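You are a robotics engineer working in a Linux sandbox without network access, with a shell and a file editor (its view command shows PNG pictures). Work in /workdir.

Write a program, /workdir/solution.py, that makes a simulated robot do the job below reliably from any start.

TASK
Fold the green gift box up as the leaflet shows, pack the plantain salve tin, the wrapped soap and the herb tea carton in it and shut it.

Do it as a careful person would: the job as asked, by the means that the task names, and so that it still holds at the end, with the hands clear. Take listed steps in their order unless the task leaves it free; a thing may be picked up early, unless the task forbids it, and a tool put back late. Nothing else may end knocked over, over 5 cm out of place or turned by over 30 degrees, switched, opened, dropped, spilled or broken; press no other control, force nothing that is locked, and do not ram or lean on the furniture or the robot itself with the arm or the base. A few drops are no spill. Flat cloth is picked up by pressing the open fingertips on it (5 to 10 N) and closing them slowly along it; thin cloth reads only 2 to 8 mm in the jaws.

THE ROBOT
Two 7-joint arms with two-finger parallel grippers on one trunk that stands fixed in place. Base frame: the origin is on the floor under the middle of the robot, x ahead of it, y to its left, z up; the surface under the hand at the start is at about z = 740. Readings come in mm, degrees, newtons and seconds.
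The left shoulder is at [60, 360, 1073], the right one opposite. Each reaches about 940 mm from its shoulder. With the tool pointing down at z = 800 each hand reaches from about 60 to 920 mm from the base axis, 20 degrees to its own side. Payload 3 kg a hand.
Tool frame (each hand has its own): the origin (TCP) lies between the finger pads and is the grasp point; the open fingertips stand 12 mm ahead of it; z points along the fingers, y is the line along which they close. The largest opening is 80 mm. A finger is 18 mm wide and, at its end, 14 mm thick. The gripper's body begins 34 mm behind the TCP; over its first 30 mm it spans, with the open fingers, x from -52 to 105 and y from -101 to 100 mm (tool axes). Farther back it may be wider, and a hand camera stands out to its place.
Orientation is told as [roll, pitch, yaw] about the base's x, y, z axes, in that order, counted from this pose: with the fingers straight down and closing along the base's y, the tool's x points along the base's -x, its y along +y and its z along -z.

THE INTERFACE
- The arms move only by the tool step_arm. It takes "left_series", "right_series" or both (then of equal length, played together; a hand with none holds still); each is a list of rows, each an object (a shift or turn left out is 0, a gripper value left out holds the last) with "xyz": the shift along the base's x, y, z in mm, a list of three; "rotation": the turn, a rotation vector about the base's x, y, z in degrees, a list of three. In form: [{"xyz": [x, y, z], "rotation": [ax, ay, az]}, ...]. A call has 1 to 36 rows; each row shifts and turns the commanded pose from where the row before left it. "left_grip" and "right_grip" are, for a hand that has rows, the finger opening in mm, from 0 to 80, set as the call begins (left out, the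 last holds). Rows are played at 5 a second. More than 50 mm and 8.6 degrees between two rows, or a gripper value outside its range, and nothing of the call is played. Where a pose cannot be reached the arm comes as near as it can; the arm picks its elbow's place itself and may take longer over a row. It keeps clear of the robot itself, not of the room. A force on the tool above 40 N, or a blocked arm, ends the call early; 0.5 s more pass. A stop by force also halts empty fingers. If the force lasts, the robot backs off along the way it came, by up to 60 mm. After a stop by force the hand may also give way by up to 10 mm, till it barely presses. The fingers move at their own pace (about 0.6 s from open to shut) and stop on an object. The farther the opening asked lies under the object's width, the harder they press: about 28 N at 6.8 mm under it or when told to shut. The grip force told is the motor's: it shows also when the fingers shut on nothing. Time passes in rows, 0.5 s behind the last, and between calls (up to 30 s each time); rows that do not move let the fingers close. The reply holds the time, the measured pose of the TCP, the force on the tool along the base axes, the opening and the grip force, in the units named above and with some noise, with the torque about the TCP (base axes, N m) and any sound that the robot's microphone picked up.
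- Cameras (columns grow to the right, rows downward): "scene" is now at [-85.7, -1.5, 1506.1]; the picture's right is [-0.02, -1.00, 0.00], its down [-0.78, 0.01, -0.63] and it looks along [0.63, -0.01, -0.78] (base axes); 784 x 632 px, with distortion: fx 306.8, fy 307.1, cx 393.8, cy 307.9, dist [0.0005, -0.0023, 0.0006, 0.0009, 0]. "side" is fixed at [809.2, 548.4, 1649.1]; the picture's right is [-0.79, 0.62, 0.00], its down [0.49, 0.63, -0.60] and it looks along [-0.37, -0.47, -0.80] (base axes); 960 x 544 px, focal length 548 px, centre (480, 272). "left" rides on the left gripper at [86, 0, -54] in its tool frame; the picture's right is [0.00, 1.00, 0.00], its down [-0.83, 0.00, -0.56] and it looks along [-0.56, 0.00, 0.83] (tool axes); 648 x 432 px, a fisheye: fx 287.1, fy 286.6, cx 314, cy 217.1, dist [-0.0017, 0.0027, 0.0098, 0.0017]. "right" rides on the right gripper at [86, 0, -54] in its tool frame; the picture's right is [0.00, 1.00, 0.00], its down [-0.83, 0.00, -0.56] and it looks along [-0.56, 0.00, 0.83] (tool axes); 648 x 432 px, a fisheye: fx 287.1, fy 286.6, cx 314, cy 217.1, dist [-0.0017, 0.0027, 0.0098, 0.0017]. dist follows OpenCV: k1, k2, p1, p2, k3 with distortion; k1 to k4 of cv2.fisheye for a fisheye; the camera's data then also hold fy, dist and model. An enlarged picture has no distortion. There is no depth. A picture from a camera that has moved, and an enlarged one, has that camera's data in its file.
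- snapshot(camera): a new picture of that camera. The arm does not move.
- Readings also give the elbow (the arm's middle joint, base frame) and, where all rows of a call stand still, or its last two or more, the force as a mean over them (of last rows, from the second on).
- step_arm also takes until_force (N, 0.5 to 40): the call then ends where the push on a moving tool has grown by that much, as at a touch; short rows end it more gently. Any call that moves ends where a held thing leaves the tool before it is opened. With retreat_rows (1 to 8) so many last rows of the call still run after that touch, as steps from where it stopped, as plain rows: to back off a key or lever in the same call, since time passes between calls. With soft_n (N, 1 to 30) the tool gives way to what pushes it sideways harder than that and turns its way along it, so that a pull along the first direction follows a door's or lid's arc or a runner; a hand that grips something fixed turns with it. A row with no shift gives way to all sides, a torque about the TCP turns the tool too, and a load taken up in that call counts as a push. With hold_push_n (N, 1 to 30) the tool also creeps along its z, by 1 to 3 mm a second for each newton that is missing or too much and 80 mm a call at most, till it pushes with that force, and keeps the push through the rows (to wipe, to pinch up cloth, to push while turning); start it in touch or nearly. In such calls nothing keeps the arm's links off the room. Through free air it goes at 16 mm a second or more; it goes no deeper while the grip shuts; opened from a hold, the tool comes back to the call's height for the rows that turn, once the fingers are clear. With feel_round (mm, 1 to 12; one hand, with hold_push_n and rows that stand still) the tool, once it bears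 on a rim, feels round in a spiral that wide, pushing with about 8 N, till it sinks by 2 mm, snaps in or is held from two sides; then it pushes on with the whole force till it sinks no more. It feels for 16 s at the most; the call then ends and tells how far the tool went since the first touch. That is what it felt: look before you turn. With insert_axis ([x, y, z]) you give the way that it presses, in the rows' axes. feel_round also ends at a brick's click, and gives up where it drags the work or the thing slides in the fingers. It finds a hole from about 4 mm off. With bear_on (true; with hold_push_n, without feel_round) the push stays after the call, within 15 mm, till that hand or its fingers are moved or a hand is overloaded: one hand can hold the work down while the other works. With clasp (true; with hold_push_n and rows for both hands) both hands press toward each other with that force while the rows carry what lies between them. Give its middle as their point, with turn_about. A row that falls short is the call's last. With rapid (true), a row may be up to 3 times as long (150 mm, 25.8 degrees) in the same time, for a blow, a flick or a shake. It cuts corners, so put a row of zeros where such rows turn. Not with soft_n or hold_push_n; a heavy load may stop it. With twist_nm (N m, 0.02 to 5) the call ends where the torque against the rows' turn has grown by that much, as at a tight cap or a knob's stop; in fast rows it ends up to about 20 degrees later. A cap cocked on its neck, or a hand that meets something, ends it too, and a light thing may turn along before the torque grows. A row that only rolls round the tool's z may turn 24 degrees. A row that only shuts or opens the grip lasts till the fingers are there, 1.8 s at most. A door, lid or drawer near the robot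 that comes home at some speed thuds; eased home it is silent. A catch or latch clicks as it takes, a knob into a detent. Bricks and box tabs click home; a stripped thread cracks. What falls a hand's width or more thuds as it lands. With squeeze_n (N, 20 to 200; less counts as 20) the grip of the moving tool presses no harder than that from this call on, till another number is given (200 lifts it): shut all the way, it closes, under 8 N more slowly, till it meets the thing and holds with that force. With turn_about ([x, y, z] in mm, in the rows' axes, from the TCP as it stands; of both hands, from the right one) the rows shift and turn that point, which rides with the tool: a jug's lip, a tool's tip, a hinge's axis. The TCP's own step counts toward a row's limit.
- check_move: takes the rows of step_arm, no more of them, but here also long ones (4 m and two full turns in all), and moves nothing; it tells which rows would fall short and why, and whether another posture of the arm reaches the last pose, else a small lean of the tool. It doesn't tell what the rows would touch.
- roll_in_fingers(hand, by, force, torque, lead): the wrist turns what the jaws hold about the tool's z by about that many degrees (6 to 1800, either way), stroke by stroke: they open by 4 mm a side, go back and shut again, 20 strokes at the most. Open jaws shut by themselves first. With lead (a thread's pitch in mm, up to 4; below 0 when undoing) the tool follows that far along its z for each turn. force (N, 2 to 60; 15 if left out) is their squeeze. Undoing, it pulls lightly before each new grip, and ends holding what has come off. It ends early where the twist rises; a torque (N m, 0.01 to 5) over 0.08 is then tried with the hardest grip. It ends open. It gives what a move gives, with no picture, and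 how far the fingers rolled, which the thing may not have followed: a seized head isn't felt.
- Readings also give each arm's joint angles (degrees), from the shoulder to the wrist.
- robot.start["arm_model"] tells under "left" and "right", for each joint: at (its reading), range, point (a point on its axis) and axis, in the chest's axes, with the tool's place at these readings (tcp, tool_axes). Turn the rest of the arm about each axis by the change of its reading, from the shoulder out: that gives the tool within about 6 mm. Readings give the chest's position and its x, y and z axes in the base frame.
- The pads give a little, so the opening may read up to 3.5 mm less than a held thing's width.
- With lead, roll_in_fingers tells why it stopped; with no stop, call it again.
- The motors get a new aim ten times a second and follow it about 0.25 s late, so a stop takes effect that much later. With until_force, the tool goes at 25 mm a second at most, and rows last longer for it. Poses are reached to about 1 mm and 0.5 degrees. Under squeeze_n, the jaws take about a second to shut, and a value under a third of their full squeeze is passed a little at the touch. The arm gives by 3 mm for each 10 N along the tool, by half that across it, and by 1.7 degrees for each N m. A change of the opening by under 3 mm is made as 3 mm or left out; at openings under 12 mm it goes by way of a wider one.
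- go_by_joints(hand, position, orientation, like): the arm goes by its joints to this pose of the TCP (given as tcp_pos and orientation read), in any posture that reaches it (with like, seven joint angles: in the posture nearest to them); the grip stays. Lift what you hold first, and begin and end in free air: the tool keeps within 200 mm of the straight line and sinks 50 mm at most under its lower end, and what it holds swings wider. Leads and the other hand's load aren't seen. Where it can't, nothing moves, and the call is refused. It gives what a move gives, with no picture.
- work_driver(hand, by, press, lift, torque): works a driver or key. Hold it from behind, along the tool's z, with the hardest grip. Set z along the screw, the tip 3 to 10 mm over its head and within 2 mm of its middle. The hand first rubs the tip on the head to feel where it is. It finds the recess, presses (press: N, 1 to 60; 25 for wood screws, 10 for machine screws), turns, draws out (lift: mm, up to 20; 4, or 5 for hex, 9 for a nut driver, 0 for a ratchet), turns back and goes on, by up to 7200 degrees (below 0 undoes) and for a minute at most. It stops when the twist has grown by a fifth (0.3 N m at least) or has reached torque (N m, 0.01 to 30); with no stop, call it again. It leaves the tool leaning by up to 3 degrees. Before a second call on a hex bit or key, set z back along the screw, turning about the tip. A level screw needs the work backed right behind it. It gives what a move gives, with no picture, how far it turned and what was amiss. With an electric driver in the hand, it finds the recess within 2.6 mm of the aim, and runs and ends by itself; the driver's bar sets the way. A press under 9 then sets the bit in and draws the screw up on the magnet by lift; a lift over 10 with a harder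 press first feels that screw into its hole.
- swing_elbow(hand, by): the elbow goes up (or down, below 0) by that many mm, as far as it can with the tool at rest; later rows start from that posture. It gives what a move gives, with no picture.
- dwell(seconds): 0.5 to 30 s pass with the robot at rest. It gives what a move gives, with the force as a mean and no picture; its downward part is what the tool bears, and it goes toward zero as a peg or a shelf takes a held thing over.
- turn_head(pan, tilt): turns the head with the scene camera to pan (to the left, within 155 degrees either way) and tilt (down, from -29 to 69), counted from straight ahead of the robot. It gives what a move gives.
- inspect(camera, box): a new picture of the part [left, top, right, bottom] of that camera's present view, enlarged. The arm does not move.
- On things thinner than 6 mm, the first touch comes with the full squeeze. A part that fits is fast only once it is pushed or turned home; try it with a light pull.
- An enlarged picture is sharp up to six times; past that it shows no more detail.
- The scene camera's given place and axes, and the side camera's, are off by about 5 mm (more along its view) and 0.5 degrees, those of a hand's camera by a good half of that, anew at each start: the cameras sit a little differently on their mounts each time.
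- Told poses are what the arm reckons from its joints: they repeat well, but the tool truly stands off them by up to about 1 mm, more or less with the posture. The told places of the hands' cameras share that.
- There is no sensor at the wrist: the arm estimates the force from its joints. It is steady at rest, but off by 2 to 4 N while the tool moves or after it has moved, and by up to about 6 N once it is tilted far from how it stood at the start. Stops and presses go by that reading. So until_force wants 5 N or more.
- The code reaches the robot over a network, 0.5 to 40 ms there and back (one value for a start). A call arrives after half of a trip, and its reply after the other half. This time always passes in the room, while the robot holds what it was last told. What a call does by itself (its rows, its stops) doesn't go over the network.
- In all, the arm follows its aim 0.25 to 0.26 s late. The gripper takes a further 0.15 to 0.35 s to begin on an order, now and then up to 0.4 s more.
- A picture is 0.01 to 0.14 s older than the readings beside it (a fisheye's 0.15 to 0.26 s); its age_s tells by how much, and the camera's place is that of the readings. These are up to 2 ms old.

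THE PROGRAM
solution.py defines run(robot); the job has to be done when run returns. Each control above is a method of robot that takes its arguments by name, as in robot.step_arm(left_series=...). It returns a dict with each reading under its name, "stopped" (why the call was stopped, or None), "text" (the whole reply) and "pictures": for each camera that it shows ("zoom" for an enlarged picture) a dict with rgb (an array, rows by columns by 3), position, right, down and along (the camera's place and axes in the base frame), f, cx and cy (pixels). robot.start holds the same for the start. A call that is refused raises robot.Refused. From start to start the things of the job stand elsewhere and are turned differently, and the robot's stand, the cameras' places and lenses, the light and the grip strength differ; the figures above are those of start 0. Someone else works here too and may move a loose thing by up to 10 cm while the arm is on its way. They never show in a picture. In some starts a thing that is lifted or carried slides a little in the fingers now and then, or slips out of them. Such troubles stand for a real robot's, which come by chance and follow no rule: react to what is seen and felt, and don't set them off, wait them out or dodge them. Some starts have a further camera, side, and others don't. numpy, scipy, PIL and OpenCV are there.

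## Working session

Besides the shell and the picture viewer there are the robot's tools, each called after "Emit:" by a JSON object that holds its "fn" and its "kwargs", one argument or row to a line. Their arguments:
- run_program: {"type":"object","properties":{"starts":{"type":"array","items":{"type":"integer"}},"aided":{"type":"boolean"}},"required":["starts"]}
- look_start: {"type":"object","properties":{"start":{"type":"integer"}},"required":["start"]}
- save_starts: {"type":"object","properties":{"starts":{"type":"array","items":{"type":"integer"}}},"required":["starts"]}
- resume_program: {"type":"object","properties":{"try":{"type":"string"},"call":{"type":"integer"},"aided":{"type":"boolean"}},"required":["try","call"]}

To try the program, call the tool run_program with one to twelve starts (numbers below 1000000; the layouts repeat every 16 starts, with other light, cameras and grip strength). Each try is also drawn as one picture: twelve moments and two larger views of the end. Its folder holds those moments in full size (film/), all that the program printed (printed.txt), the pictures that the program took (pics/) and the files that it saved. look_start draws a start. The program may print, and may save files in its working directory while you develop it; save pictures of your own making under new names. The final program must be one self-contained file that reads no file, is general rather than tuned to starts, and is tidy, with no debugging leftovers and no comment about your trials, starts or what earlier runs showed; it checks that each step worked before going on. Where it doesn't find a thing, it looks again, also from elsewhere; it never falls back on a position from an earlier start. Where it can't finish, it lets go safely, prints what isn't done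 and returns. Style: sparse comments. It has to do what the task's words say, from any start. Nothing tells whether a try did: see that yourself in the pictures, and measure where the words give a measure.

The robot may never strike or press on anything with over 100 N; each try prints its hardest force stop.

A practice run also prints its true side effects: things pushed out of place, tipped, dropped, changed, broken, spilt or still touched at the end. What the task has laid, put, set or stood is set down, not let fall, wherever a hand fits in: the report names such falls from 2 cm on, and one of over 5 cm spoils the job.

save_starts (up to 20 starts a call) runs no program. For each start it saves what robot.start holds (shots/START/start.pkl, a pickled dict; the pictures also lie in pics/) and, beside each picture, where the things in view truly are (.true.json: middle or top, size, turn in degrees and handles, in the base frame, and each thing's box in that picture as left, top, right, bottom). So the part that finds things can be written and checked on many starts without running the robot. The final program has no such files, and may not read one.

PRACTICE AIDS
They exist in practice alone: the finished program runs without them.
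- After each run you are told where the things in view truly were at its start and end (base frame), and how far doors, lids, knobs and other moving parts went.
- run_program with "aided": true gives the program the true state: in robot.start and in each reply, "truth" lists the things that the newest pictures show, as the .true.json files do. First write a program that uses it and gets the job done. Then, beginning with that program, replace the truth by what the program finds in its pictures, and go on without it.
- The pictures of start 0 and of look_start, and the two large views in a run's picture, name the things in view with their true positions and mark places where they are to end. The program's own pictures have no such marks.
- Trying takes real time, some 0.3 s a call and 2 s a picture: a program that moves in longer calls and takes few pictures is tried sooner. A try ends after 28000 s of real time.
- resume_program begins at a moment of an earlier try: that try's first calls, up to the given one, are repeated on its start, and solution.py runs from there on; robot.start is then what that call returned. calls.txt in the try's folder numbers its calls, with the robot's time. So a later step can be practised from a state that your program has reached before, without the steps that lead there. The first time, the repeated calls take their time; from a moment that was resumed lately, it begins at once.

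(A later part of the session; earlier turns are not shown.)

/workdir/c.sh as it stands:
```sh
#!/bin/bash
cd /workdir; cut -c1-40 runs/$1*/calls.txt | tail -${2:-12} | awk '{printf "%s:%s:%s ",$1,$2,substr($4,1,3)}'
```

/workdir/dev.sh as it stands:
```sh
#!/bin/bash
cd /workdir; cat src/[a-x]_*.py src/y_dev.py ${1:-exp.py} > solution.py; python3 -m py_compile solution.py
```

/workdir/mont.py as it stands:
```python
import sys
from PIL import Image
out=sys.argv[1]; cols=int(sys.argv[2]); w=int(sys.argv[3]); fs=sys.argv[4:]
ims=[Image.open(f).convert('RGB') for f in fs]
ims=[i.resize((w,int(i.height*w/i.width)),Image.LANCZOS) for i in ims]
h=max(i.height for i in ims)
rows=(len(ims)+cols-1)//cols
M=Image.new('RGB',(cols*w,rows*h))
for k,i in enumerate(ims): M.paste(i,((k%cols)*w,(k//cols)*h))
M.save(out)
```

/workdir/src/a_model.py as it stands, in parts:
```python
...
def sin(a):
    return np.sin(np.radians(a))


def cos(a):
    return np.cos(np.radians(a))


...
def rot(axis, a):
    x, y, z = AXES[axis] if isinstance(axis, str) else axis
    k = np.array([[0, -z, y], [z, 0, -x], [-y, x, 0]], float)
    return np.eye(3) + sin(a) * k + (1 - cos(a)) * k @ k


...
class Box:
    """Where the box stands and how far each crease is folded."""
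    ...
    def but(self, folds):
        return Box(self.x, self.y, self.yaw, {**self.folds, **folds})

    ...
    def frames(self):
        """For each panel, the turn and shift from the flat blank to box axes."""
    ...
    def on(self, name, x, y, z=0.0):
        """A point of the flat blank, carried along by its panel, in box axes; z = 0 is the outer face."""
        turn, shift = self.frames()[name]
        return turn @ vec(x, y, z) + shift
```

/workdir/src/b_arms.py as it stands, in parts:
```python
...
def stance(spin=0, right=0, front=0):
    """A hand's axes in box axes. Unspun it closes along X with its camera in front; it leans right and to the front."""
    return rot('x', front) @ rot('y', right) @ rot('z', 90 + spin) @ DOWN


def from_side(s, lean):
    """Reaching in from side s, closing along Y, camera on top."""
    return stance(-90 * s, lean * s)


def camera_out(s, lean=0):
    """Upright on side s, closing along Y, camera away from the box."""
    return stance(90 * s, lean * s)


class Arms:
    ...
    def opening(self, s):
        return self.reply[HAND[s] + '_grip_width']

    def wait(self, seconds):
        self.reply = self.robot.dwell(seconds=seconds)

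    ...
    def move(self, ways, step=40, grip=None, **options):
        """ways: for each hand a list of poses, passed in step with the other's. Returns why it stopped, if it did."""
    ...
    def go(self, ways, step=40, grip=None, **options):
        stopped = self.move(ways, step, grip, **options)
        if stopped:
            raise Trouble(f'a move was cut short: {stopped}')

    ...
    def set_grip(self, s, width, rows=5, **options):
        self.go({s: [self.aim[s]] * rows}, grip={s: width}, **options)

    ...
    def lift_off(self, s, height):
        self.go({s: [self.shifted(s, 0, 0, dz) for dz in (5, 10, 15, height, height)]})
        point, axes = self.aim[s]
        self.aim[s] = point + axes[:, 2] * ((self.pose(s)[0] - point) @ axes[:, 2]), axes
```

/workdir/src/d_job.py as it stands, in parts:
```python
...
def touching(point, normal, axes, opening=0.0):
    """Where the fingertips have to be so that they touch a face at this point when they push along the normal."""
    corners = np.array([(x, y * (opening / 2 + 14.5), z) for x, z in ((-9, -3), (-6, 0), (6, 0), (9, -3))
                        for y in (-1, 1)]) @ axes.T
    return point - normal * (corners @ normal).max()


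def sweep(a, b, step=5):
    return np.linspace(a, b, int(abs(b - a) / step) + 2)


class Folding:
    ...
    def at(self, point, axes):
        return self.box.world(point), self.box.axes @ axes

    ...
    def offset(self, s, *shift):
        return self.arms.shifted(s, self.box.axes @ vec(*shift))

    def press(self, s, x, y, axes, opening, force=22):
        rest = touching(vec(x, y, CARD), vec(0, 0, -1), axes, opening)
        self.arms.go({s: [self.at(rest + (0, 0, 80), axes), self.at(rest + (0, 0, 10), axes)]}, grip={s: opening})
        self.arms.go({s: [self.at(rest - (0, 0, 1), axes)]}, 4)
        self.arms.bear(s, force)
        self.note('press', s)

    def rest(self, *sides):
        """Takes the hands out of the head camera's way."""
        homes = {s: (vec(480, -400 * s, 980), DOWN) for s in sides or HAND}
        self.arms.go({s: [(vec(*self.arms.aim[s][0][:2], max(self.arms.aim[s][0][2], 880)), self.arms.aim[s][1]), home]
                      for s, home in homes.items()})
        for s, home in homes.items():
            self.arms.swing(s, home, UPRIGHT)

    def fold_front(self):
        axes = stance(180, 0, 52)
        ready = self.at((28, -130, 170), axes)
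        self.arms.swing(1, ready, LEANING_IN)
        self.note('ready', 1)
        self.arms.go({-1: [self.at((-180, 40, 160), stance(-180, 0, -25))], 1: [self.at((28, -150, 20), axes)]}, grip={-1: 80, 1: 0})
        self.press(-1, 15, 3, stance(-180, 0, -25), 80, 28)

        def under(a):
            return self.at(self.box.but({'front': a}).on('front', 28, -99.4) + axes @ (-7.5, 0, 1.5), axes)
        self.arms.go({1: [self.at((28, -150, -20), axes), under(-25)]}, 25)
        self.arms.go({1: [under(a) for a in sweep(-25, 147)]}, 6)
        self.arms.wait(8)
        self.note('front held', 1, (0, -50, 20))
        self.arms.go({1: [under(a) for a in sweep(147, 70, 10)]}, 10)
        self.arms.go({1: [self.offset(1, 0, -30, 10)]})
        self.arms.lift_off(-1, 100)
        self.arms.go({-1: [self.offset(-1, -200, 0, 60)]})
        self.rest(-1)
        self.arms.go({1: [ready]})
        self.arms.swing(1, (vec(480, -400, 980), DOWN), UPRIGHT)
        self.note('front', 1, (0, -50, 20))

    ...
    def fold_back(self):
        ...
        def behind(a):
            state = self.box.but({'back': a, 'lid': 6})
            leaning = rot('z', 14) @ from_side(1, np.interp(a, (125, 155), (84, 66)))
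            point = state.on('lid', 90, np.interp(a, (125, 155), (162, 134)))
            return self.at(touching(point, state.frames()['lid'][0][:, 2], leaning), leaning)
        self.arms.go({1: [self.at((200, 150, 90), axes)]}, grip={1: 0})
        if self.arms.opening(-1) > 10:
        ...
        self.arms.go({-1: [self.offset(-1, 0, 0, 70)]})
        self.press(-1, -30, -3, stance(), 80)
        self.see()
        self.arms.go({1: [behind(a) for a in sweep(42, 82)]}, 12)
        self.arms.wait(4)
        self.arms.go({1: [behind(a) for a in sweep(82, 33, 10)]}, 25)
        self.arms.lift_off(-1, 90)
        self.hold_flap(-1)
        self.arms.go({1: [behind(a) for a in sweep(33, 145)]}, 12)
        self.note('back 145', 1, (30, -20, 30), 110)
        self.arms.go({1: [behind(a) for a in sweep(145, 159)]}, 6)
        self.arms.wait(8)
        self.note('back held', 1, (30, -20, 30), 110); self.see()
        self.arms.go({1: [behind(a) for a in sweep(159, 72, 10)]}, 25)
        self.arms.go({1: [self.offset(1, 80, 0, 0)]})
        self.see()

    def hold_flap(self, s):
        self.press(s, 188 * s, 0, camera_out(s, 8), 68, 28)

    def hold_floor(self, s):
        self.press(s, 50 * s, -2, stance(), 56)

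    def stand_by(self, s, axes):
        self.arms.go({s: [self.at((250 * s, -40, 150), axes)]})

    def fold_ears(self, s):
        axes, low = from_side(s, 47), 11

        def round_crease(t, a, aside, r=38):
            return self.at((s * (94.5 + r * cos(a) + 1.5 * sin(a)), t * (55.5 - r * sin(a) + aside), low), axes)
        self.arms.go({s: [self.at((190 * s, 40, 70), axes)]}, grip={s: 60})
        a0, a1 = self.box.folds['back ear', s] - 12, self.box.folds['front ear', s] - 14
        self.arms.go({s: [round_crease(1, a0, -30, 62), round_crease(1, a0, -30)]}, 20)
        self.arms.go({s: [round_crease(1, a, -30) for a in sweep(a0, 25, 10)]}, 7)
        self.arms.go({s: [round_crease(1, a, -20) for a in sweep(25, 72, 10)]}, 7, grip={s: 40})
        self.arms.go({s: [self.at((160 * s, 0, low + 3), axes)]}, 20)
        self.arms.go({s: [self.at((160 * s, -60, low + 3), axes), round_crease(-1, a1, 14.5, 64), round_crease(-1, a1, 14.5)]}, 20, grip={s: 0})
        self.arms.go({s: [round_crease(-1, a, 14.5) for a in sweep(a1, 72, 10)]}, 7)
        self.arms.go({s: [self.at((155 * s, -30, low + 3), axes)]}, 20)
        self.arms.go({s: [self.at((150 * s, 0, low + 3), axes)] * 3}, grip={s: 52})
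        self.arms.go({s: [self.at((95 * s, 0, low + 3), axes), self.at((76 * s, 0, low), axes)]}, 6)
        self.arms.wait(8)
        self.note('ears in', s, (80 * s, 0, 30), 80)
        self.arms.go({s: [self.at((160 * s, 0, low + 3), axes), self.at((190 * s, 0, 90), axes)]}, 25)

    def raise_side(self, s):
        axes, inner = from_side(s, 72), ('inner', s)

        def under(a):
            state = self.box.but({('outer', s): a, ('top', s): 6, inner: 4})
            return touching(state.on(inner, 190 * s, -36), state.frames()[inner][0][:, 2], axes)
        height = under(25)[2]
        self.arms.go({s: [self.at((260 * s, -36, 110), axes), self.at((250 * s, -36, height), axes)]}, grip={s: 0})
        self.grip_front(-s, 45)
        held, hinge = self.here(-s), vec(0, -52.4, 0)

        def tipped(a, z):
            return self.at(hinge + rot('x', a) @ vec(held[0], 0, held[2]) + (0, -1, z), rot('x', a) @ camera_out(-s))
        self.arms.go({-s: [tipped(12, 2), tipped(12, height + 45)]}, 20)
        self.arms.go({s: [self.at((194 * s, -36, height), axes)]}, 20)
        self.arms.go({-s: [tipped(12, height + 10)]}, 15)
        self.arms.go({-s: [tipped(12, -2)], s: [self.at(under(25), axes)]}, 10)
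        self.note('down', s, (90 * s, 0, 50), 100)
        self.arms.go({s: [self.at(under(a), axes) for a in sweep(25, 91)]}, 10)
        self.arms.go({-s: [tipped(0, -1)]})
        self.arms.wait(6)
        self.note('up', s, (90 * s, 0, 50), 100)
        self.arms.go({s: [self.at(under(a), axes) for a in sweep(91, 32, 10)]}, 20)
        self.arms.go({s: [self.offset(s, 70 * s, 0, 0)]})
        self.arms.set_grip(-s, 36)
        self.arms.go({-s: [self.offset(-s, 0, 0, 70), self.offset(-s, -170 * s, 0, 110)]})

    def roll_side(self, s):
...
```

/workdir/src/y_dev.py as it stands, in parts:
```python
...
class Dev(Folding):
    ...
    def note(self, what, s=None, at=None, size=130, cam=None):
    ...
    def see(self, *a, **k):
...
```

```bash
cd /workdir && head -24 runs/031*/printed.txt | cut -c1-200; ./c.sh 031 110;  python3 mont.py v/a.png 3 560 $(ls runs/031*/pics/*zoom.png | sed -n '7,9p;15p;18p;20p')
```

```text
    [ 1.1 -0.8  0.4] [-0.7 -0.8 -0.9] [388.6 -82.4 239.1] None
    [1.  0.5 0.1] [0.9 1.5 0.2] [250. -40. 150.] None
    [ 0.4 -0.4  0.9] [ 1.5  1.5 -0.3] [250. -40. 150.] None
    [-1.6  0.6  4.1] [1.4 1.8 0. ] [250. -40. 150.] None
    [-6.1  3.4 21.9] [1.3 1.9 0. ] [250. -40. 150.] None
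[158] press: l p[-49.3  -0.7   3.5] e[0.7 1.3 1.5] F[-3.4 -6.1 21.9] g56.2 q[ 23  40   9 114 -13  27  41]
    [-6.7  2.3 22.9] [1.1 2.2 0.1] [190.  40.  70.] None
    [-6.   2.8 21.9] [ 2.1 -1.5 -0.4] [129.4  39.1  11. ] None
    [-6.2  3.  22.1] [ 4.5  0.2 -1.1] [129.6   9.4  11. ] None
    [-6.1  3.1 21.9] [ 1.2 -0.9  0.7] [107.7  -0.6  11. ] None
    [-7.   4.6 23.4] [ 0.6  4.1 -0.4] [160.   0.  14.] None
    [-5.8  2.9 23. ] [-3.5 -1.4  1.8] [121.7 -95.4  11. ] None
    [-5.5  2.9 22.2] [ 0.4  0.9 -0.2] [107.7 -33.9  11. ] None
    [-5.1  3.3 21.7] [0.8 4.7 0.1] [155. -30.  14.] None
    [-5.2  2.6 22. ] [-0.7  2.8 -0.6] [150.   0.  14.] None
    [-4.9  2.6 21.7] [ 1.4 -1.7  0.3] [76.  0. 11.] None
[185] ears in: r p[76.9 -0.1 11.8] e[ 0.9 -0.1  0.8] F[0.4 2.  1.6] g51.8 feR=151 beR=146 front=86 back=85 beL=-9 feL=-26 wingR=40 box[-0.  1.  1.] yaw0.3 tilt0
    [-4.3  2.8 20.8] [ 1.2  4.  -1.6] [190.  -0.  90.] None
  see Box(564.3,-11.9,-90.3) front~82 back~82 lid~4 feL=-26 beL~-9 feR=89 beR=86 wingR=40 res 0.5
[208] press: r p[50.3 -1.6  2.9] e[0.3 0.4 0.9] F[ 3.6 -9.1 23.3] g55.9 q[ 22  38   8 117 -12  25  40]
[236] ears in: l p[-77.6   0.5  10.8] e[-1.6  0.5 -0.2] F[-1.9  0.3  0.2] g51.8 feL=144 beL=149 feR=89 beR=71 back=82 front=88 box[ 0.2 -4.3  1. ] yaw-1.7 tilt0
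  see Box(558.9,-12.9,-91.5) front~84 back~83 feL=85 beL~-9 feR=89 beR=70 wingR=34 res 0.6
[261] grip front: l p[-45.1 -55.5  33.5] e[-0.1  0.1  0.2] F[ 0.1 -0.8 -0.1] g3.0 q[ 26  30   9 125 -11  25 -48]
[267] down: r p[183.2 -35.8  40.3] e[ 0.2  0.2 -0.1] F[-2.4  0.7 -1.7] g0.0 innerR=5 front=78 feL=85 topR=6 outerR=25 feR=89 beL=88 beR=70 back=81 box[ 0.2 -0.9  2. ] yaw0.5 tilt0
71:146.2:go_ 72:147.0:go_ 73:147.0:ins 74:147.1:ins 75:148.8:ste 76:152.5:ste 77:154.6:ste 78:155.7:ste 79:157.6:ste 80:158.9:ste 81:160.6:ste 82:162.4:ste 83:164.3:ste 84:165.4:ste 85:167.5:ste 86:170.6:ste 87:171.8:ste 88:172.9:ste 89:176.2:ste 90:184.7:dwe 91:184.7:sna 92:184.7:ins 93:186.8:ste 94:188.6:ste 95:190.3:ste 96:194.5:ste 97:195.2:go_ 98:196.0:go_ 99:196.0:ins 100:196.0:sna 101:196.0:ins 102:198.4:ste 103:202.2:ste 104:204.4:ste 105:205.6:ste 106:207.5:ste 107:208.8:ste 108:210.5:ste 109:212.2:ste 110:214.1:ste 111:215.4:ste 112:217.5:ste 113:220.6:ste 114:222.5:ste 115:224.4:ste 116:227.7:ste 117:236.2:dwe 118:236.2:ins 119:238.4:ste 120:240.8:ste 121:242.6:ste 122:246.7:ste 123:247.4:go_ 124:248.1:go_ 125:248.1:ins 126:248.1:ins 127:251.8:ste 128:256.3:ste 129:259.2:ste 130:261.3:ste 131:263.2:ste 132:264.4:ste 133:265.5:ste 134:267.2:ste 135:267.2:ins 136:270.7:ste 137:271.7:ste 138:278.2:dwe 139:278.2:ins 140:280.1:ste 141:281.0:ste 142:283.4:ste 143:285.3:ste 144:290.0:ste 145:290.8:go_ 146:291.5:go_ 147:291.5:ins 148:291.5:ins 149:295.2:ste 150:298.1:ste 151:300.8:ste 152:302.9:ste 153:303.9:ste 154:303.9:ins 155:308.6:ste 156:308.6:ins 157:311.2:ste 158:311.2:ins 159:313.3:ste 160:313.3:ins 161:315.3:ste 162:315.3:ins 163:316.2:ste 164:317.7:ste 165:317.7:ins 166:318.7:ste 167:320.6:ste 168:320.6:ins 169:321.6:ste 170:323.1:ste 171:323.1:ins 172:326.4:ste 173:327.3:ste 174:328.9:ste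 175:328.9:ins 176:331.3:ste 177:334.2:ste 178:334.2:ins 179:334.2:ins 180:334.3:ins 
```

View /workdir/v/a.png

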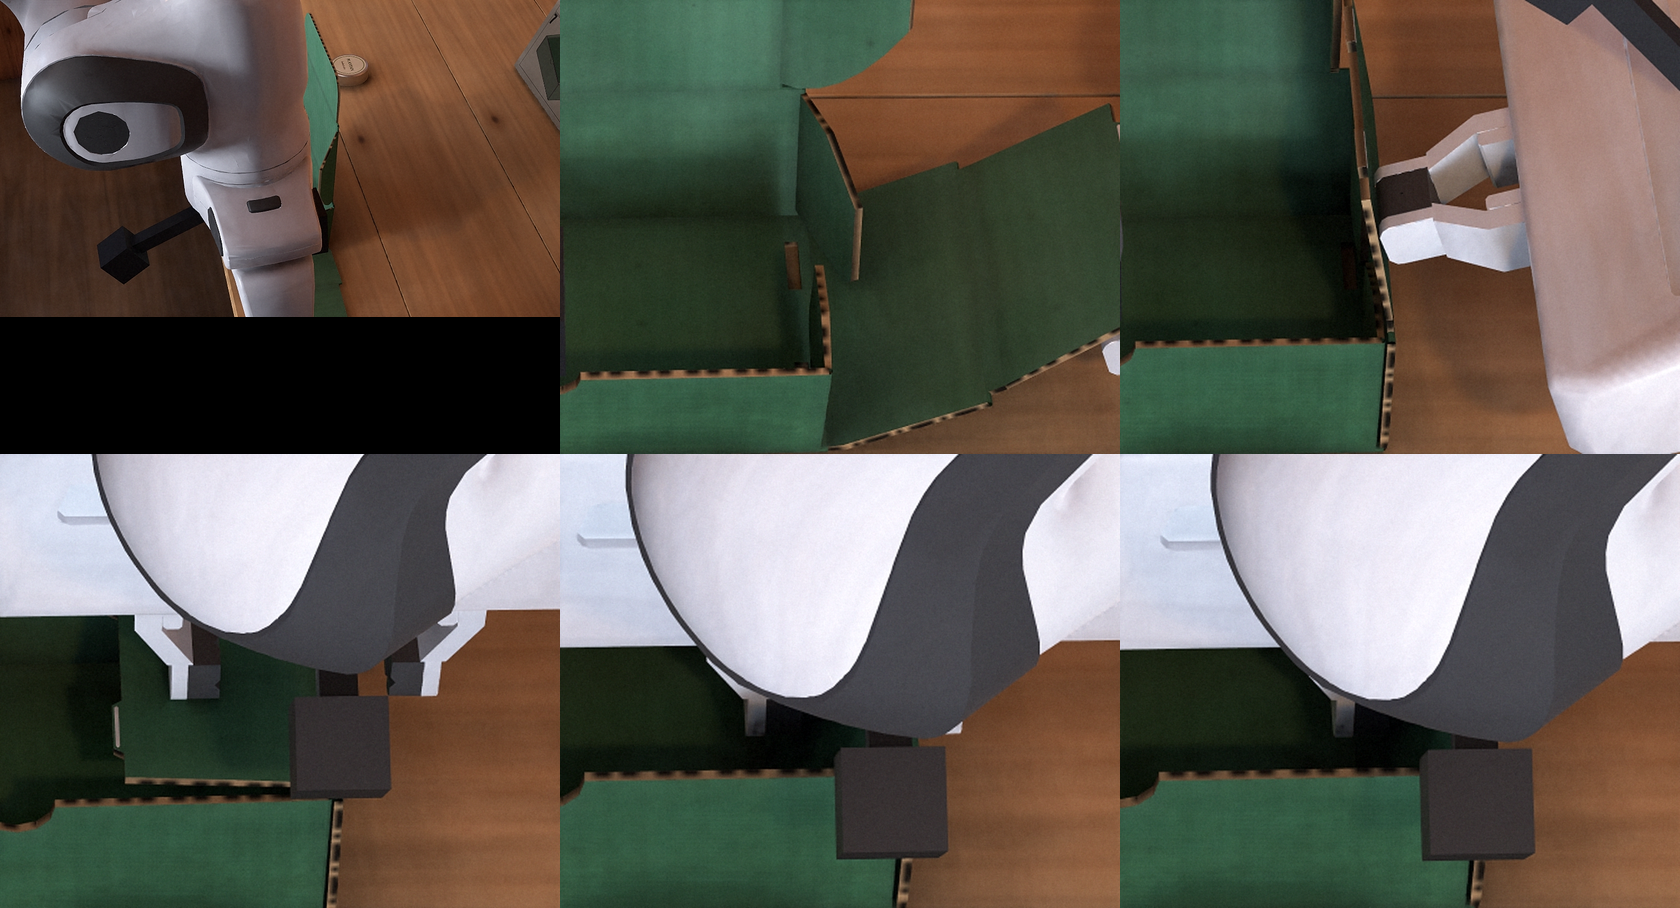

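```bash
cd /workdir && python3 - <<'E'
s=open('src/d_job.py').read()
s=s.replace("sweep(-25, 147)","sweep(-25, 142)").replace("sweep(147, 70, 10)","sweep(142, 70, 10)")
s=s.replace('''            leaning = rot('z', 14) @ from_side(1, np.interp(a, (125, 155), (84, 66)))
            point = state.on('lid', 90, np.interp(a, (125, 155), (162, 134)))
            return self.at(touching(point, state.frames()['lid'][0][:, 2], leaning), leaning)
''','''            return self.at(touching(state.on('lid', 90, 162), state.frames()['lid'][0][:, 2], axes), axes)

        def on_wall(a):
            state, upright = self.box.but({'back': a}), stance(-180, 0, -10)
            return self.at(touching(state.on('back', -30, 94), state.frames()['back'][0][:, 2], upright), upright)
''')
i=s.index("        self.arms.go({1: [behind(a) for a in sweep(33, 145)]}"); k=s.index("    def hold_flap")
s=s[:i]+'''        self.arms.go({1: [behind(a) for a in sweep(33, 142)]}, 12)
        self.arms.wait(3)
        self.arms.lift_off(-1, 110)
        self.arms.go({-1: [self.at((-40, 50, 130), stance(-180, 0, -10)), on_wall(118)]}, grip={-1: 50})
        self.see()
        self.arms.go({-1: [on_wall(a) for a in sweep(118, 140)]}, 6)
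        self.arms.go({1: [behind(128), self.at((170, -10, 110), axes)]}, 20)
        self.arms.go({-1: [on_wall(a) for a in sweep(140, 158)]}, 4)
        self.arms.wait(8)
        self.note('back held', -1, (30, -20, 30), 110); self.see()
        self.arms.go({1: [self.at((170, -10, 110), axes), behind(128), behind(134)]}, 20)
        self.arms.go({-1: [on_wall(a) for a in sweep(158, 115)] + [self.at((-60, 70, 130), stance(-180, 0, -10))]}, 15)
        self.stand_by(-1, camera_out(-1))
        self.arms.go({1: [behind(a) for a in sweep(134, 72, 10)]}, 20)
        self.arms.go({1: [self.offset(1, 80, 0, 0)]})

'''+s[k:]
s=s.replace("self.press(s, 50 * s, -2, stance(), 56)","self.press(s, 34 * s, -4, stance(), 50, 20)")
i=s.index("    def fold_ears"); k=s.index("        self.arms.go({s: [self.at((160 * s, 0, low + 3), axes)]}, 20)")
s=s[:i]+'''    def fold_ears(self, s):
        axes, low = from_side(s, 47), 11

        def round_crease(t, a, aside, r=38):
            lean = np.interp(a, (30, 65), (62, 47)) if t > 0 else 47
            return self.at((s * (94.5 + r * cos(a) + 1.5 * sin(a)), t * (55.5 - r * sin(a) + aside), low + lean - 47), from_side(s, lean))
        a0, a1 = self.box.folds['back ear', s] - 16, self.box.folds['front ear', s] - 16
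        self.arms.go({s: [self.at((200 * s, 60, 70), from_side(s, 62))]}, grip={s: 40})
        self.arms.go({s: [round_crease(1, a0, -20, 64), round_crease(1, a0, -20, 42)]}, 20)
        self.arms.go({s: [round_crease(1, a, -20, np.interp(a, (-40, 0), (42, 38))) for a in sweep(a0, 78, 10)]}, 7)
        self.note('back ear', s, (80 * s, 0, 50), 100)
'''+s[k:]
s=s.replace("sweep(a1, 72, 10)","sweep(a1, 76, 10)")
s=s.replace("axes, inner = from_side(s, 72), ('inner', s)","axes, inner = rot('z', -12 * s) @ from_side(s, 72), ('inner', s)")
open('src/d_job.py','w').write(s)
E
cat > exp.py <<'E'
def run(robot):
    j=Dev(robot,Box(573,-11,-89)); A=j.arms; j.cam='scene'
    j.fold_front()
    j.see(); j.stand_by(-1,camera_out(-1))
    j.fold_back()
    j.rest(); j.see()
    for s in (1,-1):
        j.stand_by(-s,stance()); j.stand_by(s,from_side(s,47))
        j.hold_floor(-s); j.fold_ears(s); A.lift_off(-s,90); j.stand_by(-s,stance()); j.rest(); j.see()
    j.stand_by(-1,camera_out(-1))
    j.raise_side(1); j.rest(); j.see()
    j.stand_by(-1,camera_out(-1))
    j.roll_side(1)
    j.see()
E
./dev.sh; python3 dry.py
```

```text
time 336.5999999999999
```

Emit:
{"fn": "resume_program", "kwargs": {
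  "try": "030_start15",
  "call": 14,
  "aided": true
}}

```text
start 15: the program ran to its end; ended at 354 s after 170 calls; force stops 0; side effects: none; picture: runs/032_start15/film.png
truly, at the start (base frame, mm): green gift box middle [611.0, -10.0, 741.0], turned -89.0 degrees; plantain salve tin middle [721.0, 208.0, 749.0], turned -94.0 degrees; green gift box inside top [615.0, -10.0, 743.0], turned -89.0 degrees; wrapped soap middle [591.0, 286.0, 749.0], turned 25.0 degrees; herb tea carton middle [736.0, -393.0, 749.0], turned -177.0 degrees; green gift box right front ear middle [534.0, -125.0, 741.0], turned to -0.0 degrees (shut 90.0, open 0.0); green gift box right wall top middle [614.0, -164.0, 741.0], turned to 0.0 degrees (shut 90.0, open 0.0); green gift box right outer wall middle [613.0, -132.0, 741.0], turned to -0.0 degrees (shut 90.0, open 0.0); green gift box right inner wall middle [615.0, -195.0, 741.0], turned to 0.0 degrees (shut 90.0, open 0.0); green gift box front wall middle [530.0, -12.0, 741.0], turned to -0.0 degrees (shut 90.0, open 0.0); green gift box left inner wall middle [607.0, 175.0, 741.0], turned to 0.0 degrees (shut 90.0, open 0.0); green gift box left front ear middle [529.0, 101.0, 741.0], turned to -0.0 degrees (shut 90.0, open 0.0); green gift box right back ear middle [693.0, -122.0, 741.0], turned to 0.0 degrees (shut 90.0, open 0.0); green gift box left wall top middle [608.0, 143.0, 741.0], turned to 0.0 degrees (shut 90.0, open 0.0); green gift box left outer wall middle [608.0, 112.0, 741.0], turned to -0.0 degrees (shut 90.0, open 0.0); green gift box back wall middle [692.0, -9.0, 741.0], turned to -0.0 degrees (shut 90.0, open 0.0)
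truly, at the end (base frame, mm): green gift box middle [556.0, -10.0, 741.0], turned -94.0 degrees; plantain salve tin middle [721.0, 208.0, 749.0], turned -94.0 degrees; green gift box inside top [560.0, -10.0, 743.0], turned -94.0 degrees; wrapped soap middle [591.0, 286.0, 749.0], turned 25.0 degrees; herb tea carton middle [736.0, -393.0, 749.0], turned -177.0 degrees; green gift box right wall top middle [547.0, -137.0, 790.0], turned to 52.2 degrees (shut 90.0, open 0.0); green gift box right lid wing middle [613.0, -116.0, 849.0], turned to 1.3 degrees (shut 90.0, open 0.0); green gift box left inner wall middle [568.0, 175.0, 743.0], turned to 0.1 degrees (shut 90.0, open 0.0); green gift box left lid wing middle [627.0, 88.0, 849.0], turned to 0.1 degrees (shut 90.0, open 0.0); green gift box right inner wall middle [549.0, -111.0, 805.0], turned to 50.2 degrees (shut 90.0, open 0.0); green gift box left wall top middle [566.0, 144.0, 742.0], turned to -0.1 degrees (shut 90.0, open 0.0); green gift box left front ear middle [531.0, 86.0, 770.0], turned to 80.8 degrees (shut 90.0, open 0.0); green gift box right outer wall middle [549.0, -121.0, 764.0], turned to 51.7 degrees (shut 90.0, open 0.0); green gift box left outer wall middle [564.0, 112.0, 742.0], turned to 0.7 degrees (shut 90.0, open 0.0); green gift box left back ear middle [595.0, 82.0, 771.0], turned to 78.2 degrees (shut 90.0, open 0.0); green gift box right front ear middle [518.0, -100.0, 770.0], turned to 83.3 degrees (shut 90.0, open 0.0)
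truly, parts that move: green gift box right front ear turns from 90 (shut) to 0 (open) degrees: -0 at the start, -24.9 to 135.3 on the way, 83.3 at the end; green gift box right wall top turns from 90 (shut) to 0 (open) degrees: 0 at the start, 0 to 90 on the way, 52.2 at the end; green gift box right outer wall turns from 90 (shut) to 0 (open) degrees: -0 at the start, -0 to 90.5 on the way, 51.7 at the end; green gift box right inner wall turns from 90 (shut) to 0 (open) degrees: 0 at the start, 0 to 90.5 on the way, 50.2 at the end; green gift box front wall turns from 90 (shut) to 0 (open) degrees: -0 at the start, -0 to 145.3 on the way, 87.2 at the end; green gift box left inner wall turns from 90 (shut) to 0 (open) degrees: 0 at the start, 0 to 0.2 on the way, 0.1 at the end; green gift box left front ear turns from 90 (shut) to 0 (open) degrees: -0 at the start, -24.9 to 137 on the way, 80.8 at the end; green gift box right back ear turns from 90 (shut) to 0 (open) degrees: 0 at the start, -37.3 to 136 on the way, 81.4 at the end
183.8 -36.7  38.4] e[-0.2 -0.7 -0.6] F[-2.   1.1 -3.8] g0.0 innerR=5 front=78 feL=81 topR=6 outerR=24 feR=79 beL=78 beR=80 back=81 box[-0.4 -0.   1. ] yaw0.7 tilt0
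[298] up: r p[ 90.  -36.3  98.6] e[-0.2 -0.3 -0. ] F[-1.8  1.4 -1.8] g0.0 innerR=5 front=90 feL=81 topR=6 feR=90 outerR=90 beL=78 beR=90 wingR=1 back=81 box[-0.4 -0.   2. ] yaw0.7 tilt0
  see Box(556.3,-10.4,-93.6) front~86 back~81 feL=81 beL=78 feR=83 beR=80 outerR=49 res 0.9
[324] grip front: l p[-59.1 -54.3  33.5] e[0.9 0.2 0. ] F[ 1.  -0.1  1.6] g3.0 q[ 16  29  17 132  10  15 -73]
[325] holding: l p[-58.6 -52.2  33.5] e[1.4 0.2 5. ] F[-0.4 -5.2 15.5] g3.0 feL=81 front=91 innerR=1 beL=78 topR=1 outerR=49 back=81 feR=87 box[ 0.7 -1.2  2. ] yaw-0.4 tilt0
[330] up: r p[137.1  -8.7 102.4] e[-1.3  0.3  4.2] F[ 3.8 -2.3  7.7] g50.3 feL=81 innerR=2 front=91 topR=3 wingR=1 beL=78 outerR=86 feR=89 beR=89 box[ 0.7 -0.3  1. ] yaw-0.4 tilt0
[332] over 50: r p[102.6  -8.9  85.7] e[-0.2  0.1 -0.1] F[3.4 1.2 0.6] g50.0 topR=39 innerR=13 feL=81 front=91 outerR=90 feR=90 wingR=1 beR=90 beL=78 box[ 0.7 -0.3  2. ] yaw-0.4 tilt0
[334] over 90: r p[82.3 -8.7 62.4] e[-0.4  0.3  0.5] F[ 2.9 -0.6  1.9] g50.0 topR=68 innerR=21 feL=81 outerR=90 feR=90 beR=90 front=91 wingR=1 beL=78 box[ 0.7 -0.3  1. ] yaw0.6 tilt0
[336] over 125: r p[82.  -9.1 41.1] e[-0.9 -0.1  0.9] F[-1.2  1.   2.6] g50.7 topR=74 innerR=50 outerR=90 feR=90 feL=81 beR=90 front=90 beL=78 wingR=1 back=82 box[ 0.7 -0.3  1. ] yaw-0.4 tilt0
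[338] over 140: r p[78.4 -8.9 34.4] e[-0.1  0.1  0.1] F[ 1.3 -0.4  1.5] g34.0 innerR=54 topR=83 outerR=89 feR=89 feL=81 beR=90 front=90 beL=78 wingR=1 back=82 box[ 0.7 -0.3  2. ] yaw0.6 tilt0
[341] over 155: r p[82.9 -8.9 29.8] e[-0.1  0.1  0.5] F[1.  1.2 1.4] g26.6 innerR=63 outerR=89 topR=88 feR=89 feL=81 beR=90 front=90 beL=78 wingR=1 back=83 box[ 0.7 -0.3  2. ] yaw-0.4 tilt0
[344] over 168: r p[86.2 -8.9 27.8] e[0.4 0.3 0. ] F[-0.3  0.4  0.8] g18.9 innerR=74 outerR=89 topR=90 feR=89 feL=81 beR=89 front=90 beL=78 wingR=1 back=84 box[0.6 0.7 1. ] yaw-0.4 tilt0
[349] pinched: r p[88.2 -7.9 27.2] e[-1.8  1.1  5.2] F[-3.1 -1.4 10.8] g15.5 innerR=90 outerR=90 topR=78 feR=90 feL=81 beR=90 front=88 beL=78 wingR=1 back=84 box[1.6 0.8 1. ] yaw0.6 tilt0
[354] free: r p[260.1  -8.4 151.5] e[ 0.1  0.6 -0.5] F[-1.6  0.3 -1.7] g49.6 topR=52 wingR=1 innerR=50 feL=81 outerR=52 beL=78 feR=83 box[-0.3 -0.3  1. ] yaw-0.4 tilt0
  see Box(555.9,-9.7,-93.8) front~87 back~84 feL=81 beL=78 feR=83 beR=81 outerR=52 topR=52 innerR=50 res 0.7
```

```bash
cd /workdir && head -24 runs/032*/printed.txt | cut -c1-190 | grep -v press; ./c.sh 032 64;  python3 mont.py v/a.png 2 760 $(ls runs/032*/pics/*zoom.png | sed -n '8p') $(ls runs/032*/pics/*zoom.png | tail -3 | head -1)
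```

```text
[20] ready: r p[  27.9 -130.7  169.6] e[-0.1 -0.7 -0.4] F[ 1.6  2.7 -3.4] g0.0 q[   4    3   42  147 -107   37  -39]
[49] front held: r p[ 26.6 -22.5  27.6] e[-1.4 -2.8  2.9] F[ 4.8 -7.7  8.2] g0.0 front=145 feR=-25 feL=-25 box[0. 0. 1.] yaw0.0 tilt0
[69] front: r p[ 387.7 -100.   239.9] e[ 0.4 -0.2 -0.1] F[-0.4 -0.7 -1.1] g0.0 feR=-11 feL=-11 front=86 box[-0.1 -5.   2. ] yaw0.0 tilt0
  see Box(568.3,-11.3,-89.4) front=86 feL=-11 feR=-11 res 0.7
[82] grip front: l p[-29.6 -53.9  32.9] e[ 0.4  0.9 -0.5] F[-0.5 -1.1  2. ] g3.0 q[ 27  32  10 122 -11  27 -44]
  see Box(567.8,-9.1,-89.1) front=85 back=38 lid=6 feL=-10 feR~-11 wingR=8 res 0.6
  see Box(563.9,-9.7,-89.7) front=85 back=138 lid=9 feL~-10 beL=-6 feR=-11 beR=-6 wingR=5 res 0.8
[145] back held: l p[-30.6  17.7  26.1] e[-0.6  2.9  6.4] F[-0.6 -0.4 14.3] g50.0 back=150 lid=2 beL=-34 front=85 wingR=1 feL=-10 beR=-34 box[ 0.3 -1.9  1. ] yaw-0.3 tilt0
  see Box(561.7,-9.8,-89.6) front=85 back=150 lid=2 feL=-10 beL=-34 feR~-11 beR=-34 res 0.7
  see Box(555.2,-10.8,-93.3) front~85 back~90 feL=-10 beL=-18 feR=-10 beR=-18 res 0.6
[183] back ear: r p[103.7  -2.1  10.9] e[-0.2 -0.5 -0.1] F[ 0.4  1.8 -1.3] g40.0 beR=81 feR=-10 front=85 back=92 feL=-10 beL=-18 wingR=1 box[0.2 0.8 1. ] yaw0.3 tilt0
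[203] ears in: r p[82.2  2.2 14.3] e[6.2 2.2 3.3] F[13.8 -0.4  3.2] g51.8 beR=136 feR=135 front=84 back=87 feL=-10 beL=-18 wingR=1 box[-1.9  1.7  1. ] yaw0.3 tilt0
  see Box(556.4,-9.7,-93.0) front~79 back~87 lid~2 feL=-10 beL=-18 feR=80 beR=80 res 0.7
[233] back ear: l p[-103.9   -2.9   11.7] e[-0.1 -1.2  0.7] F[ 0.9 -0.5 -0.1] g40.0 beL=80 feL=-10 front=81 back=91 beR=80 feR=80 box[-0.7 -0.5  1. ] yaw0.0 tilt0
[254] ears in: l p[-82.    1.6  13.7] e[-6.   1.6  2.7] F[-13.2   1.1   3.4] g52.2 beL=134 feL=137 front=82 feR=79 beR=80 back=83 box[1.2 0.7 1. ] yaw-1.0 tilt0
  see Box(557.0,-10.4,-93.7) front~81 back~84 feL=81 beL=78 feR=79 beR=80 res 0.5
[281] grip front: l p[-44.9 -56.9  33.5] e[0.1 0.6 0.4] F[1.6 0.5 1.1] g3.0 q[ 27  30   8 126 -10  25 -51]
[287] down: r p[183.8 -36.7  38.4] e[-0.2 -0.7 -0.6] F[-2.   1.1 -3.8] g0.0 innerR=5 front=78 feL=81 topR=6 outerR=24 feR=79 beL=78 beR=80 back=81 box[-0.4 -0.   1. ] yaw0.7 tilt0
[298] up: r p[ 90.  -36.3  98.6] e[-0.2 -0.3 -0. ] F[-1.8  1.4 -1.8] g0.0 innerR=5 front=90 feL=81 topR=6 feR=90 outerR=90 beL=78 beR=90 wingR=1 back=81 box[-0.4 -0.   2. ] yaw0.7 tilt0
121:254.4:dwe 122:254.4:ins 123:256.5:ste 124:259.0:ste 125:260.7:ste 126:265.0:ste 127:265.8:go_ 128:266.5:go_ 129:266.5:ins 130:266.5:ins 131:270.9:ste 132:275.9:ste 133:278.8:ste 134:280.9:ste 135:282.9:ste 136:284.1:ste 137:285.3:ste 138:287.1:ste 139:287.1:ins 140:290.6:ste 141:291.5:ste 142:298.0:dwe 143:298.1:ins 144:300.0:ste 145:300.9:ste 146:303.2:ste 147:305.9:ste 148:311.2:ste 149:312.6:go_ 150:313.4:go_ 151:313.4:ins 152:313.4:ins 153:317.1:ste 154:319.3:ste 155:322.0:ste 156:323.9:ste 157:324.8:ste 158:324.8:ins 159:329.6:ste 160:329.6:ins 161:332.1:ste 162:332.1:ins 163:334.3:ste 164:334.3:ins 165:336.2:ste 166:336.2:ins 167:337.2:ste 168:338.5:ste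 169:338.5:ins 170:339.4:ste 171:340.9:ste 172:341.0:ins 173:342.4:ste 174:343.9:ste 175:343.9:ins 176:345.8:ste 177:346.8:ste 178:349.0:ste 179:349.0:ins 180:351.7:ste 181:353.9:ste 182:353.9:ins 183:353.9:ins 184:353.9:ins 
```

View /workdir/v/a.png

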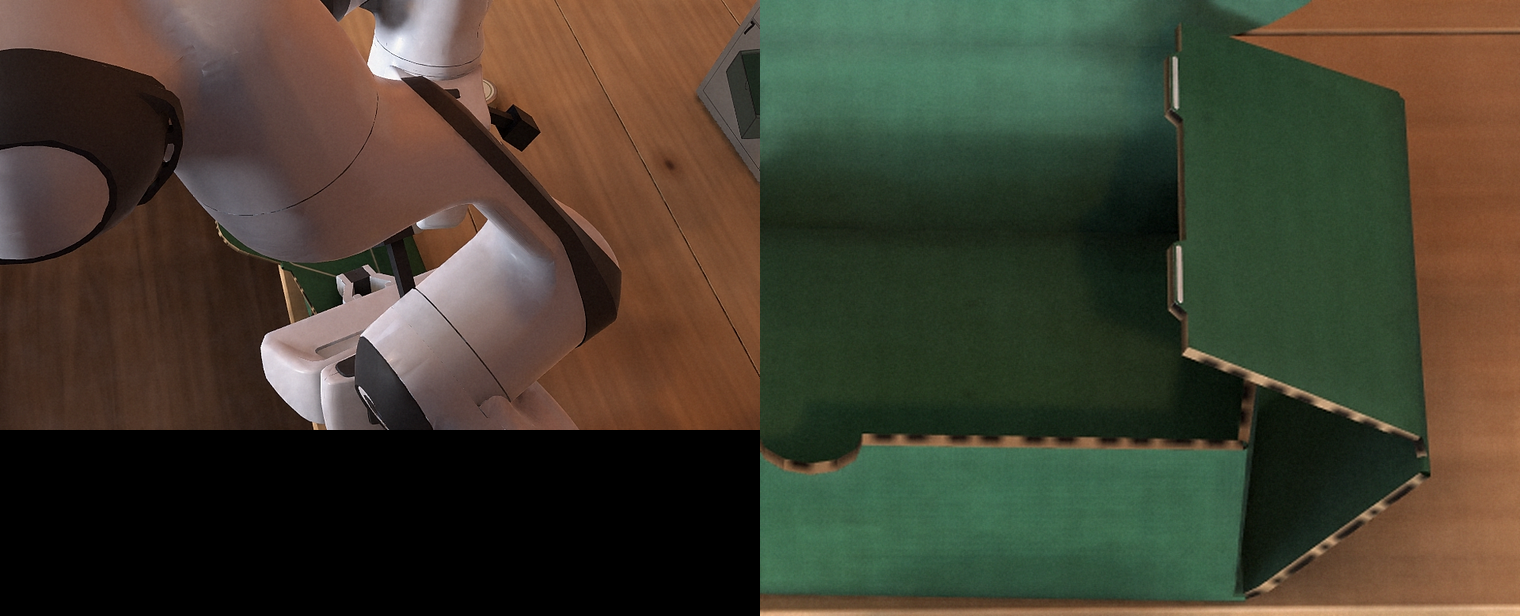

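```bash
cd /workdir && cat > exp.py <<'E'
def run(robot):
    j=Dev(robot,Box(556.3,-10.4,-93.6)); A=j.arms; j.cam='scene'
    s=1
    def n(w): j.note(w+f" f{A.reply['right_finger_force']}", s, (70 * s, 0, 30), 80, 'right')
    A.move({s:[A.aim[s]]*3},grip={s:30})
    A.move({s:[j.at((82,-9,27),stance()),j.at((82,-9,17),stance())]},4); n('low')
    A.move({s:[j.at((86,-9,16.5),stance())]},4)
    A.move({s:[A.aim[s]]*3},grip={s:21}); n('21')
    A.set_grip(-1,30)
    A.move({s:[j.at((89,-9,17),stance())]},4)
    A.move({s:[A.aim[s]]*5},grip={s:0}); n('shut')
    A.wait(3); n('wait')
    A.move({s:[j.at((89,-9,21),stance())]*3},4); n('up')
    for i in range(2):
        A.move({s:[A.aim[s]]*3},grip={s:A.opening(s)+5}); n('open')
        A.move({s:[A.aim[s]]*5},grip={s:0}); n('shut')
    A.set_grip(s,50); n('free')
E
./dev.sh
```

```text
(no output)
```

Emit:
{"fn": "resume_program", "kwargs": {
  "try": "032_start15",
  "call": 175,
  "aided": true
}}

```text
start 15: the program ran to its end; ended at 369 s after 34 calls; force stops 0; side effects: none; picture: runs/033_start15/film.png
truly, at the start (base frame, mm): green gift box middle [611.0, -10.0, 741.0], turned -89.0 degrees; plantain salve tin middle [721.0, 208.0, 749.0], turned -94.0 degrees; green gift box inside top [615.0, -10.0, 743.0], turned -89.0 degrees; wrapped soap middle [591.0, 286.0, 749.0], turned 25.0 degrees; herb tea carton middle [736.0, -393.0, 749.0], turned -177.0 degrees; green gift box right front ear middle [534.0, -125.0, 741.0], turned to -0.0 degrees (shut 90.0, open 0.0); green gift box right wall top middle [614.0, -164.0, 741.0], turned to 0.0 degrees (shut 90.0, open 0.0); green gift box right outer wall middle [613.0, -132.0, 741.0], turned to -0.0 degrees (shut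 90.0, open 0.0); green gift box right inner wall middle [615.0, -195.0, 741.0], turned to 0.0 degrees (shut 90.0, open 0.0); green gift box front wall middle [530.0, -12.0, 741.0], turned to -0.0 degrees (shut 90.0, open 0.0); green gift box left inner wall middle [607.0, 175.0, 741.0], turned to 0.0 degrees (shut 90.0, open 0.0); green gift box left front ear middle [529.0, 101.0, 741.0], turned to -0.0 degrees (shut 90.0, open 0.0); green gift box right back ear middle [693.0, -122.0, 741.0], turned to 0.0 degrees (shut 90.0, open 0.0); green gift box left wall top middle [608.0, 143.0, 741.0], turned to 0.0 degrees (shut 90.0, open 0.0); green gift box left outer wall middle [608.0, 112.0, 741.0], turned to -0.0 degrees (shut 90.0, open 0.0); green gift box back wall middle [692.0, -9.0, 741.0], turned to -0.0 degrees (shut 90.0, open 0.0)
truly, at the end (base frame, mm): green gift box middle [556.0, -10.0, 741.0], turned -93.0 degrees; plantain salve tin middle [721.0, 208.0, 749.0], turned -94.0 degrees; green gift box inside top [560.0, -10.0, 743.0], turned -93.0 degrees; wrapped soap middle [591.0, 286.0, 749.0], turned 25.0 degrees; herb tea carton middle [736.0, -393.0, 749.0], turned -177.0 degrees; green gift box right inner wall middle [551.0, -96.0, 773.0], turned to 109.0 degrees (shut 90.0, open 0.0); green gift box right outer wall middle [550.0, -103.0, 770.0], turned to 89.8 degrees (shut 90.0, open 0.0); green gift box right front ear middle [519.0, -98.0, 770.0], turned to 89.5 degrees (shut 90.0, open 0.0); green gift box right wall top middle [550.0, -100.0, 800.0], turned to 69.6 degrees (shut 90.0, open 0.0); green gift box left front ear middle [530.0, 86.0, 770.0], turned to 80.7 degrees (shut 90.0, open 0.0); green gift box right back ear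 middle [583.0, -102.0, 771.0], turned to 89.5 degrees (shut 90.0, open 0.0); green gift box front wall middle [502.0, -6.0, 770.0], turned to 87.0 degrees (shut 90.0, open 0.0); green gift box left outer wall middle [563.0, 112.0, 742.0], turned to 0.0 degrees (shut 90.0, open 0.0); green gift box left back ear middle [595.0, 83.0, 771.0], turned to 78.1 degrees (shut 90.0, open 0.0); green gift box right lid wing middle [613.0, -116.0, 849.0], turned to 1.3 degrees (shut 90.0, open 0.0); green gift box back wall middle [611.0, -13.0, 770.0], turned to 83.6 degrees (shut 90.0, open 0.0)
truly, parts that move: green gift box right front ear turns from 90 (shut) to 0 (open) degrees: -0 at the start, -24.9 to 135.3 on the way, 89.5 at the end; green gift box right wall top turns from 90 (shut) to 0 (open) degrees: 0 at the start, 0 to 90.5 on the way, 69.6 at the end; green gift box right outer wall turns from 90 (shut) to 0 (open) degrees: -0 at the start, -0 to 90.5 on the way, 89.8 at the end; green gift box right inner wall turns from 90 (shut) to 0 (open) degrees: 0 at the start, 0 to 109.9 on the way, 109 at the end; green gift box front wall turns from 90 (shut) to 0 (open) degrees: -0 at the start, -0 to 145.3 on the way, 87 at the end; green gift box left inner wall turns from 90 (shut) to 0 (open) degrees: 0 at the start, 0 to 0.2 on the way, 0.1 at the end; green gift box left front ear turns from 90 (shut) to 0 (open) degrees: -0 at the start, -24.9 to 137 on the way, 80.7 at the end; green gift box right back ear turns from 90 (shut) to 0 (open) degrees: 0 at the start, -37.3 to 136 on the way, 89.5 at the end
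[347] low f0.5: r p[81.2 -8.5 17.3] e[-0.8  0.5  0.3] F[-0.3  0.5  1.7] g30.0 innerR=65 outerR=89 feR=89 topR=90 feL=81 beR=89 front=90 beL=78 back=84 wingR=1 box[0.6 0.7 2. ] yaw-0.4 tilt0
[349] 21 f0.7: r p[85.4 -8.3 16.1] e[0. 0. 0.] F[-1.9 -0.3  0.2] g20.7 innerR=83 outerR=89 feR=89 topR=83 beR=89 feL=81 front=90 beL=78 back=84 wingR=1 box[0.6 0.7 2. ] yaw-0.4 tilt0 stopped in row 3 (right hand): the held thing left the tool; the commanded pose is now the measured one
[354] shut f22.6: r p[88.9 -9.1 17. ] e[-0.1 -0.1  0. ] F[0.3 0.3 0. ] g9.2 outerR=90 innerR=107 feR=90 topR=73 beR=90 feL=81 front=88 beL=78 wingR=1 back=84 box[-1.4 -0.4  2. ] yaw-0.4 tilt0
[358] wait f22.3: r p[88.8 -9.1 17. ] e[-0.2 -0.1  0. ] F[0.3 0.5 0. ] g9.2 outerR=90 innerR=107 feR=90 topR=73 beR=90 feL=81 front=88 beL=78 wingR=1 back=84 box[-1.4 -0.4  2. ] yaw-0.4 tilt0
[359] up f22.6: r p[88.8 -9.1 21.2] e[-0.2 -0.1  0.2] F[ 1.   0.9 -2.3] g9.2 outerR=90 innerR=108 feR=90 topR=73 feL=81 beR=90 front=88 beL=78 wingR=1 back=84 box[-1.4 -0.4  6. ] yaw-0.4 tilt0
[360] open f0.0: r p[88.8 -9.1 21.3] e[-0.2 -0.1  0.3] F[ 1.1  0.4 -1.7] g14.4 innerR=109 outerR=90 feR=90 topR=70 feL=81 beR=90 front=88 beL=78 wingR=1 back=84 box[ 0.6 -0.3  1. ] yaw0.6 tilt0
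[362] shut f23.0: r p[88.9 -9.1 21.2] e[-0.1 -0.1  0.2] F[ 1.1  0.3 -1.6] g9.2 innerR=110 outerR=90 feR=90 topR=70 beR=90 feL=81 front=88 beL=78 wingR=1 back=84 box[-1.4 -0.4  2. ] yaw-0.4 tilt0
[364] open f2.0: r p[88.8 -9.1 21.2] e[-0.2 -0.1  0.2] F[ 1.2  0.4 -1.8] g12.9 innerR=104 outerR=90 feR=89 topR=71 feL=81 beR=89 front=88 beL=78 wingR=1 back=84 box[ 0.6 -0.3  2. ] yaw-0.4 tilt0
[366] shut f22.6: r p[88.8 -9.1 21. ] e[-0.2 -0.1  0. ] F[ 0.8  0.6 -1.3] g9.2 innerR=109 outerR=90 feR=90 topR=71 beR=90 feL=81 front=87 beL=78 wingR=1 back=84 box[-1.4 -0.4  2. ] yaw-0.4 tilt0
[368] free f0.0: r p[88.8 -9.  21. ] e[-0.2 -0.   0. ] F[ 0.9  0.4 -1.7] g50.3 innerR=109 outerR=90 feR=90 topR=70 feL=81 beR=90 front=87 beL=78 wingR=1 back=84 box[-0.4 -0.3  1. ] yaw0.6 tilt0
```

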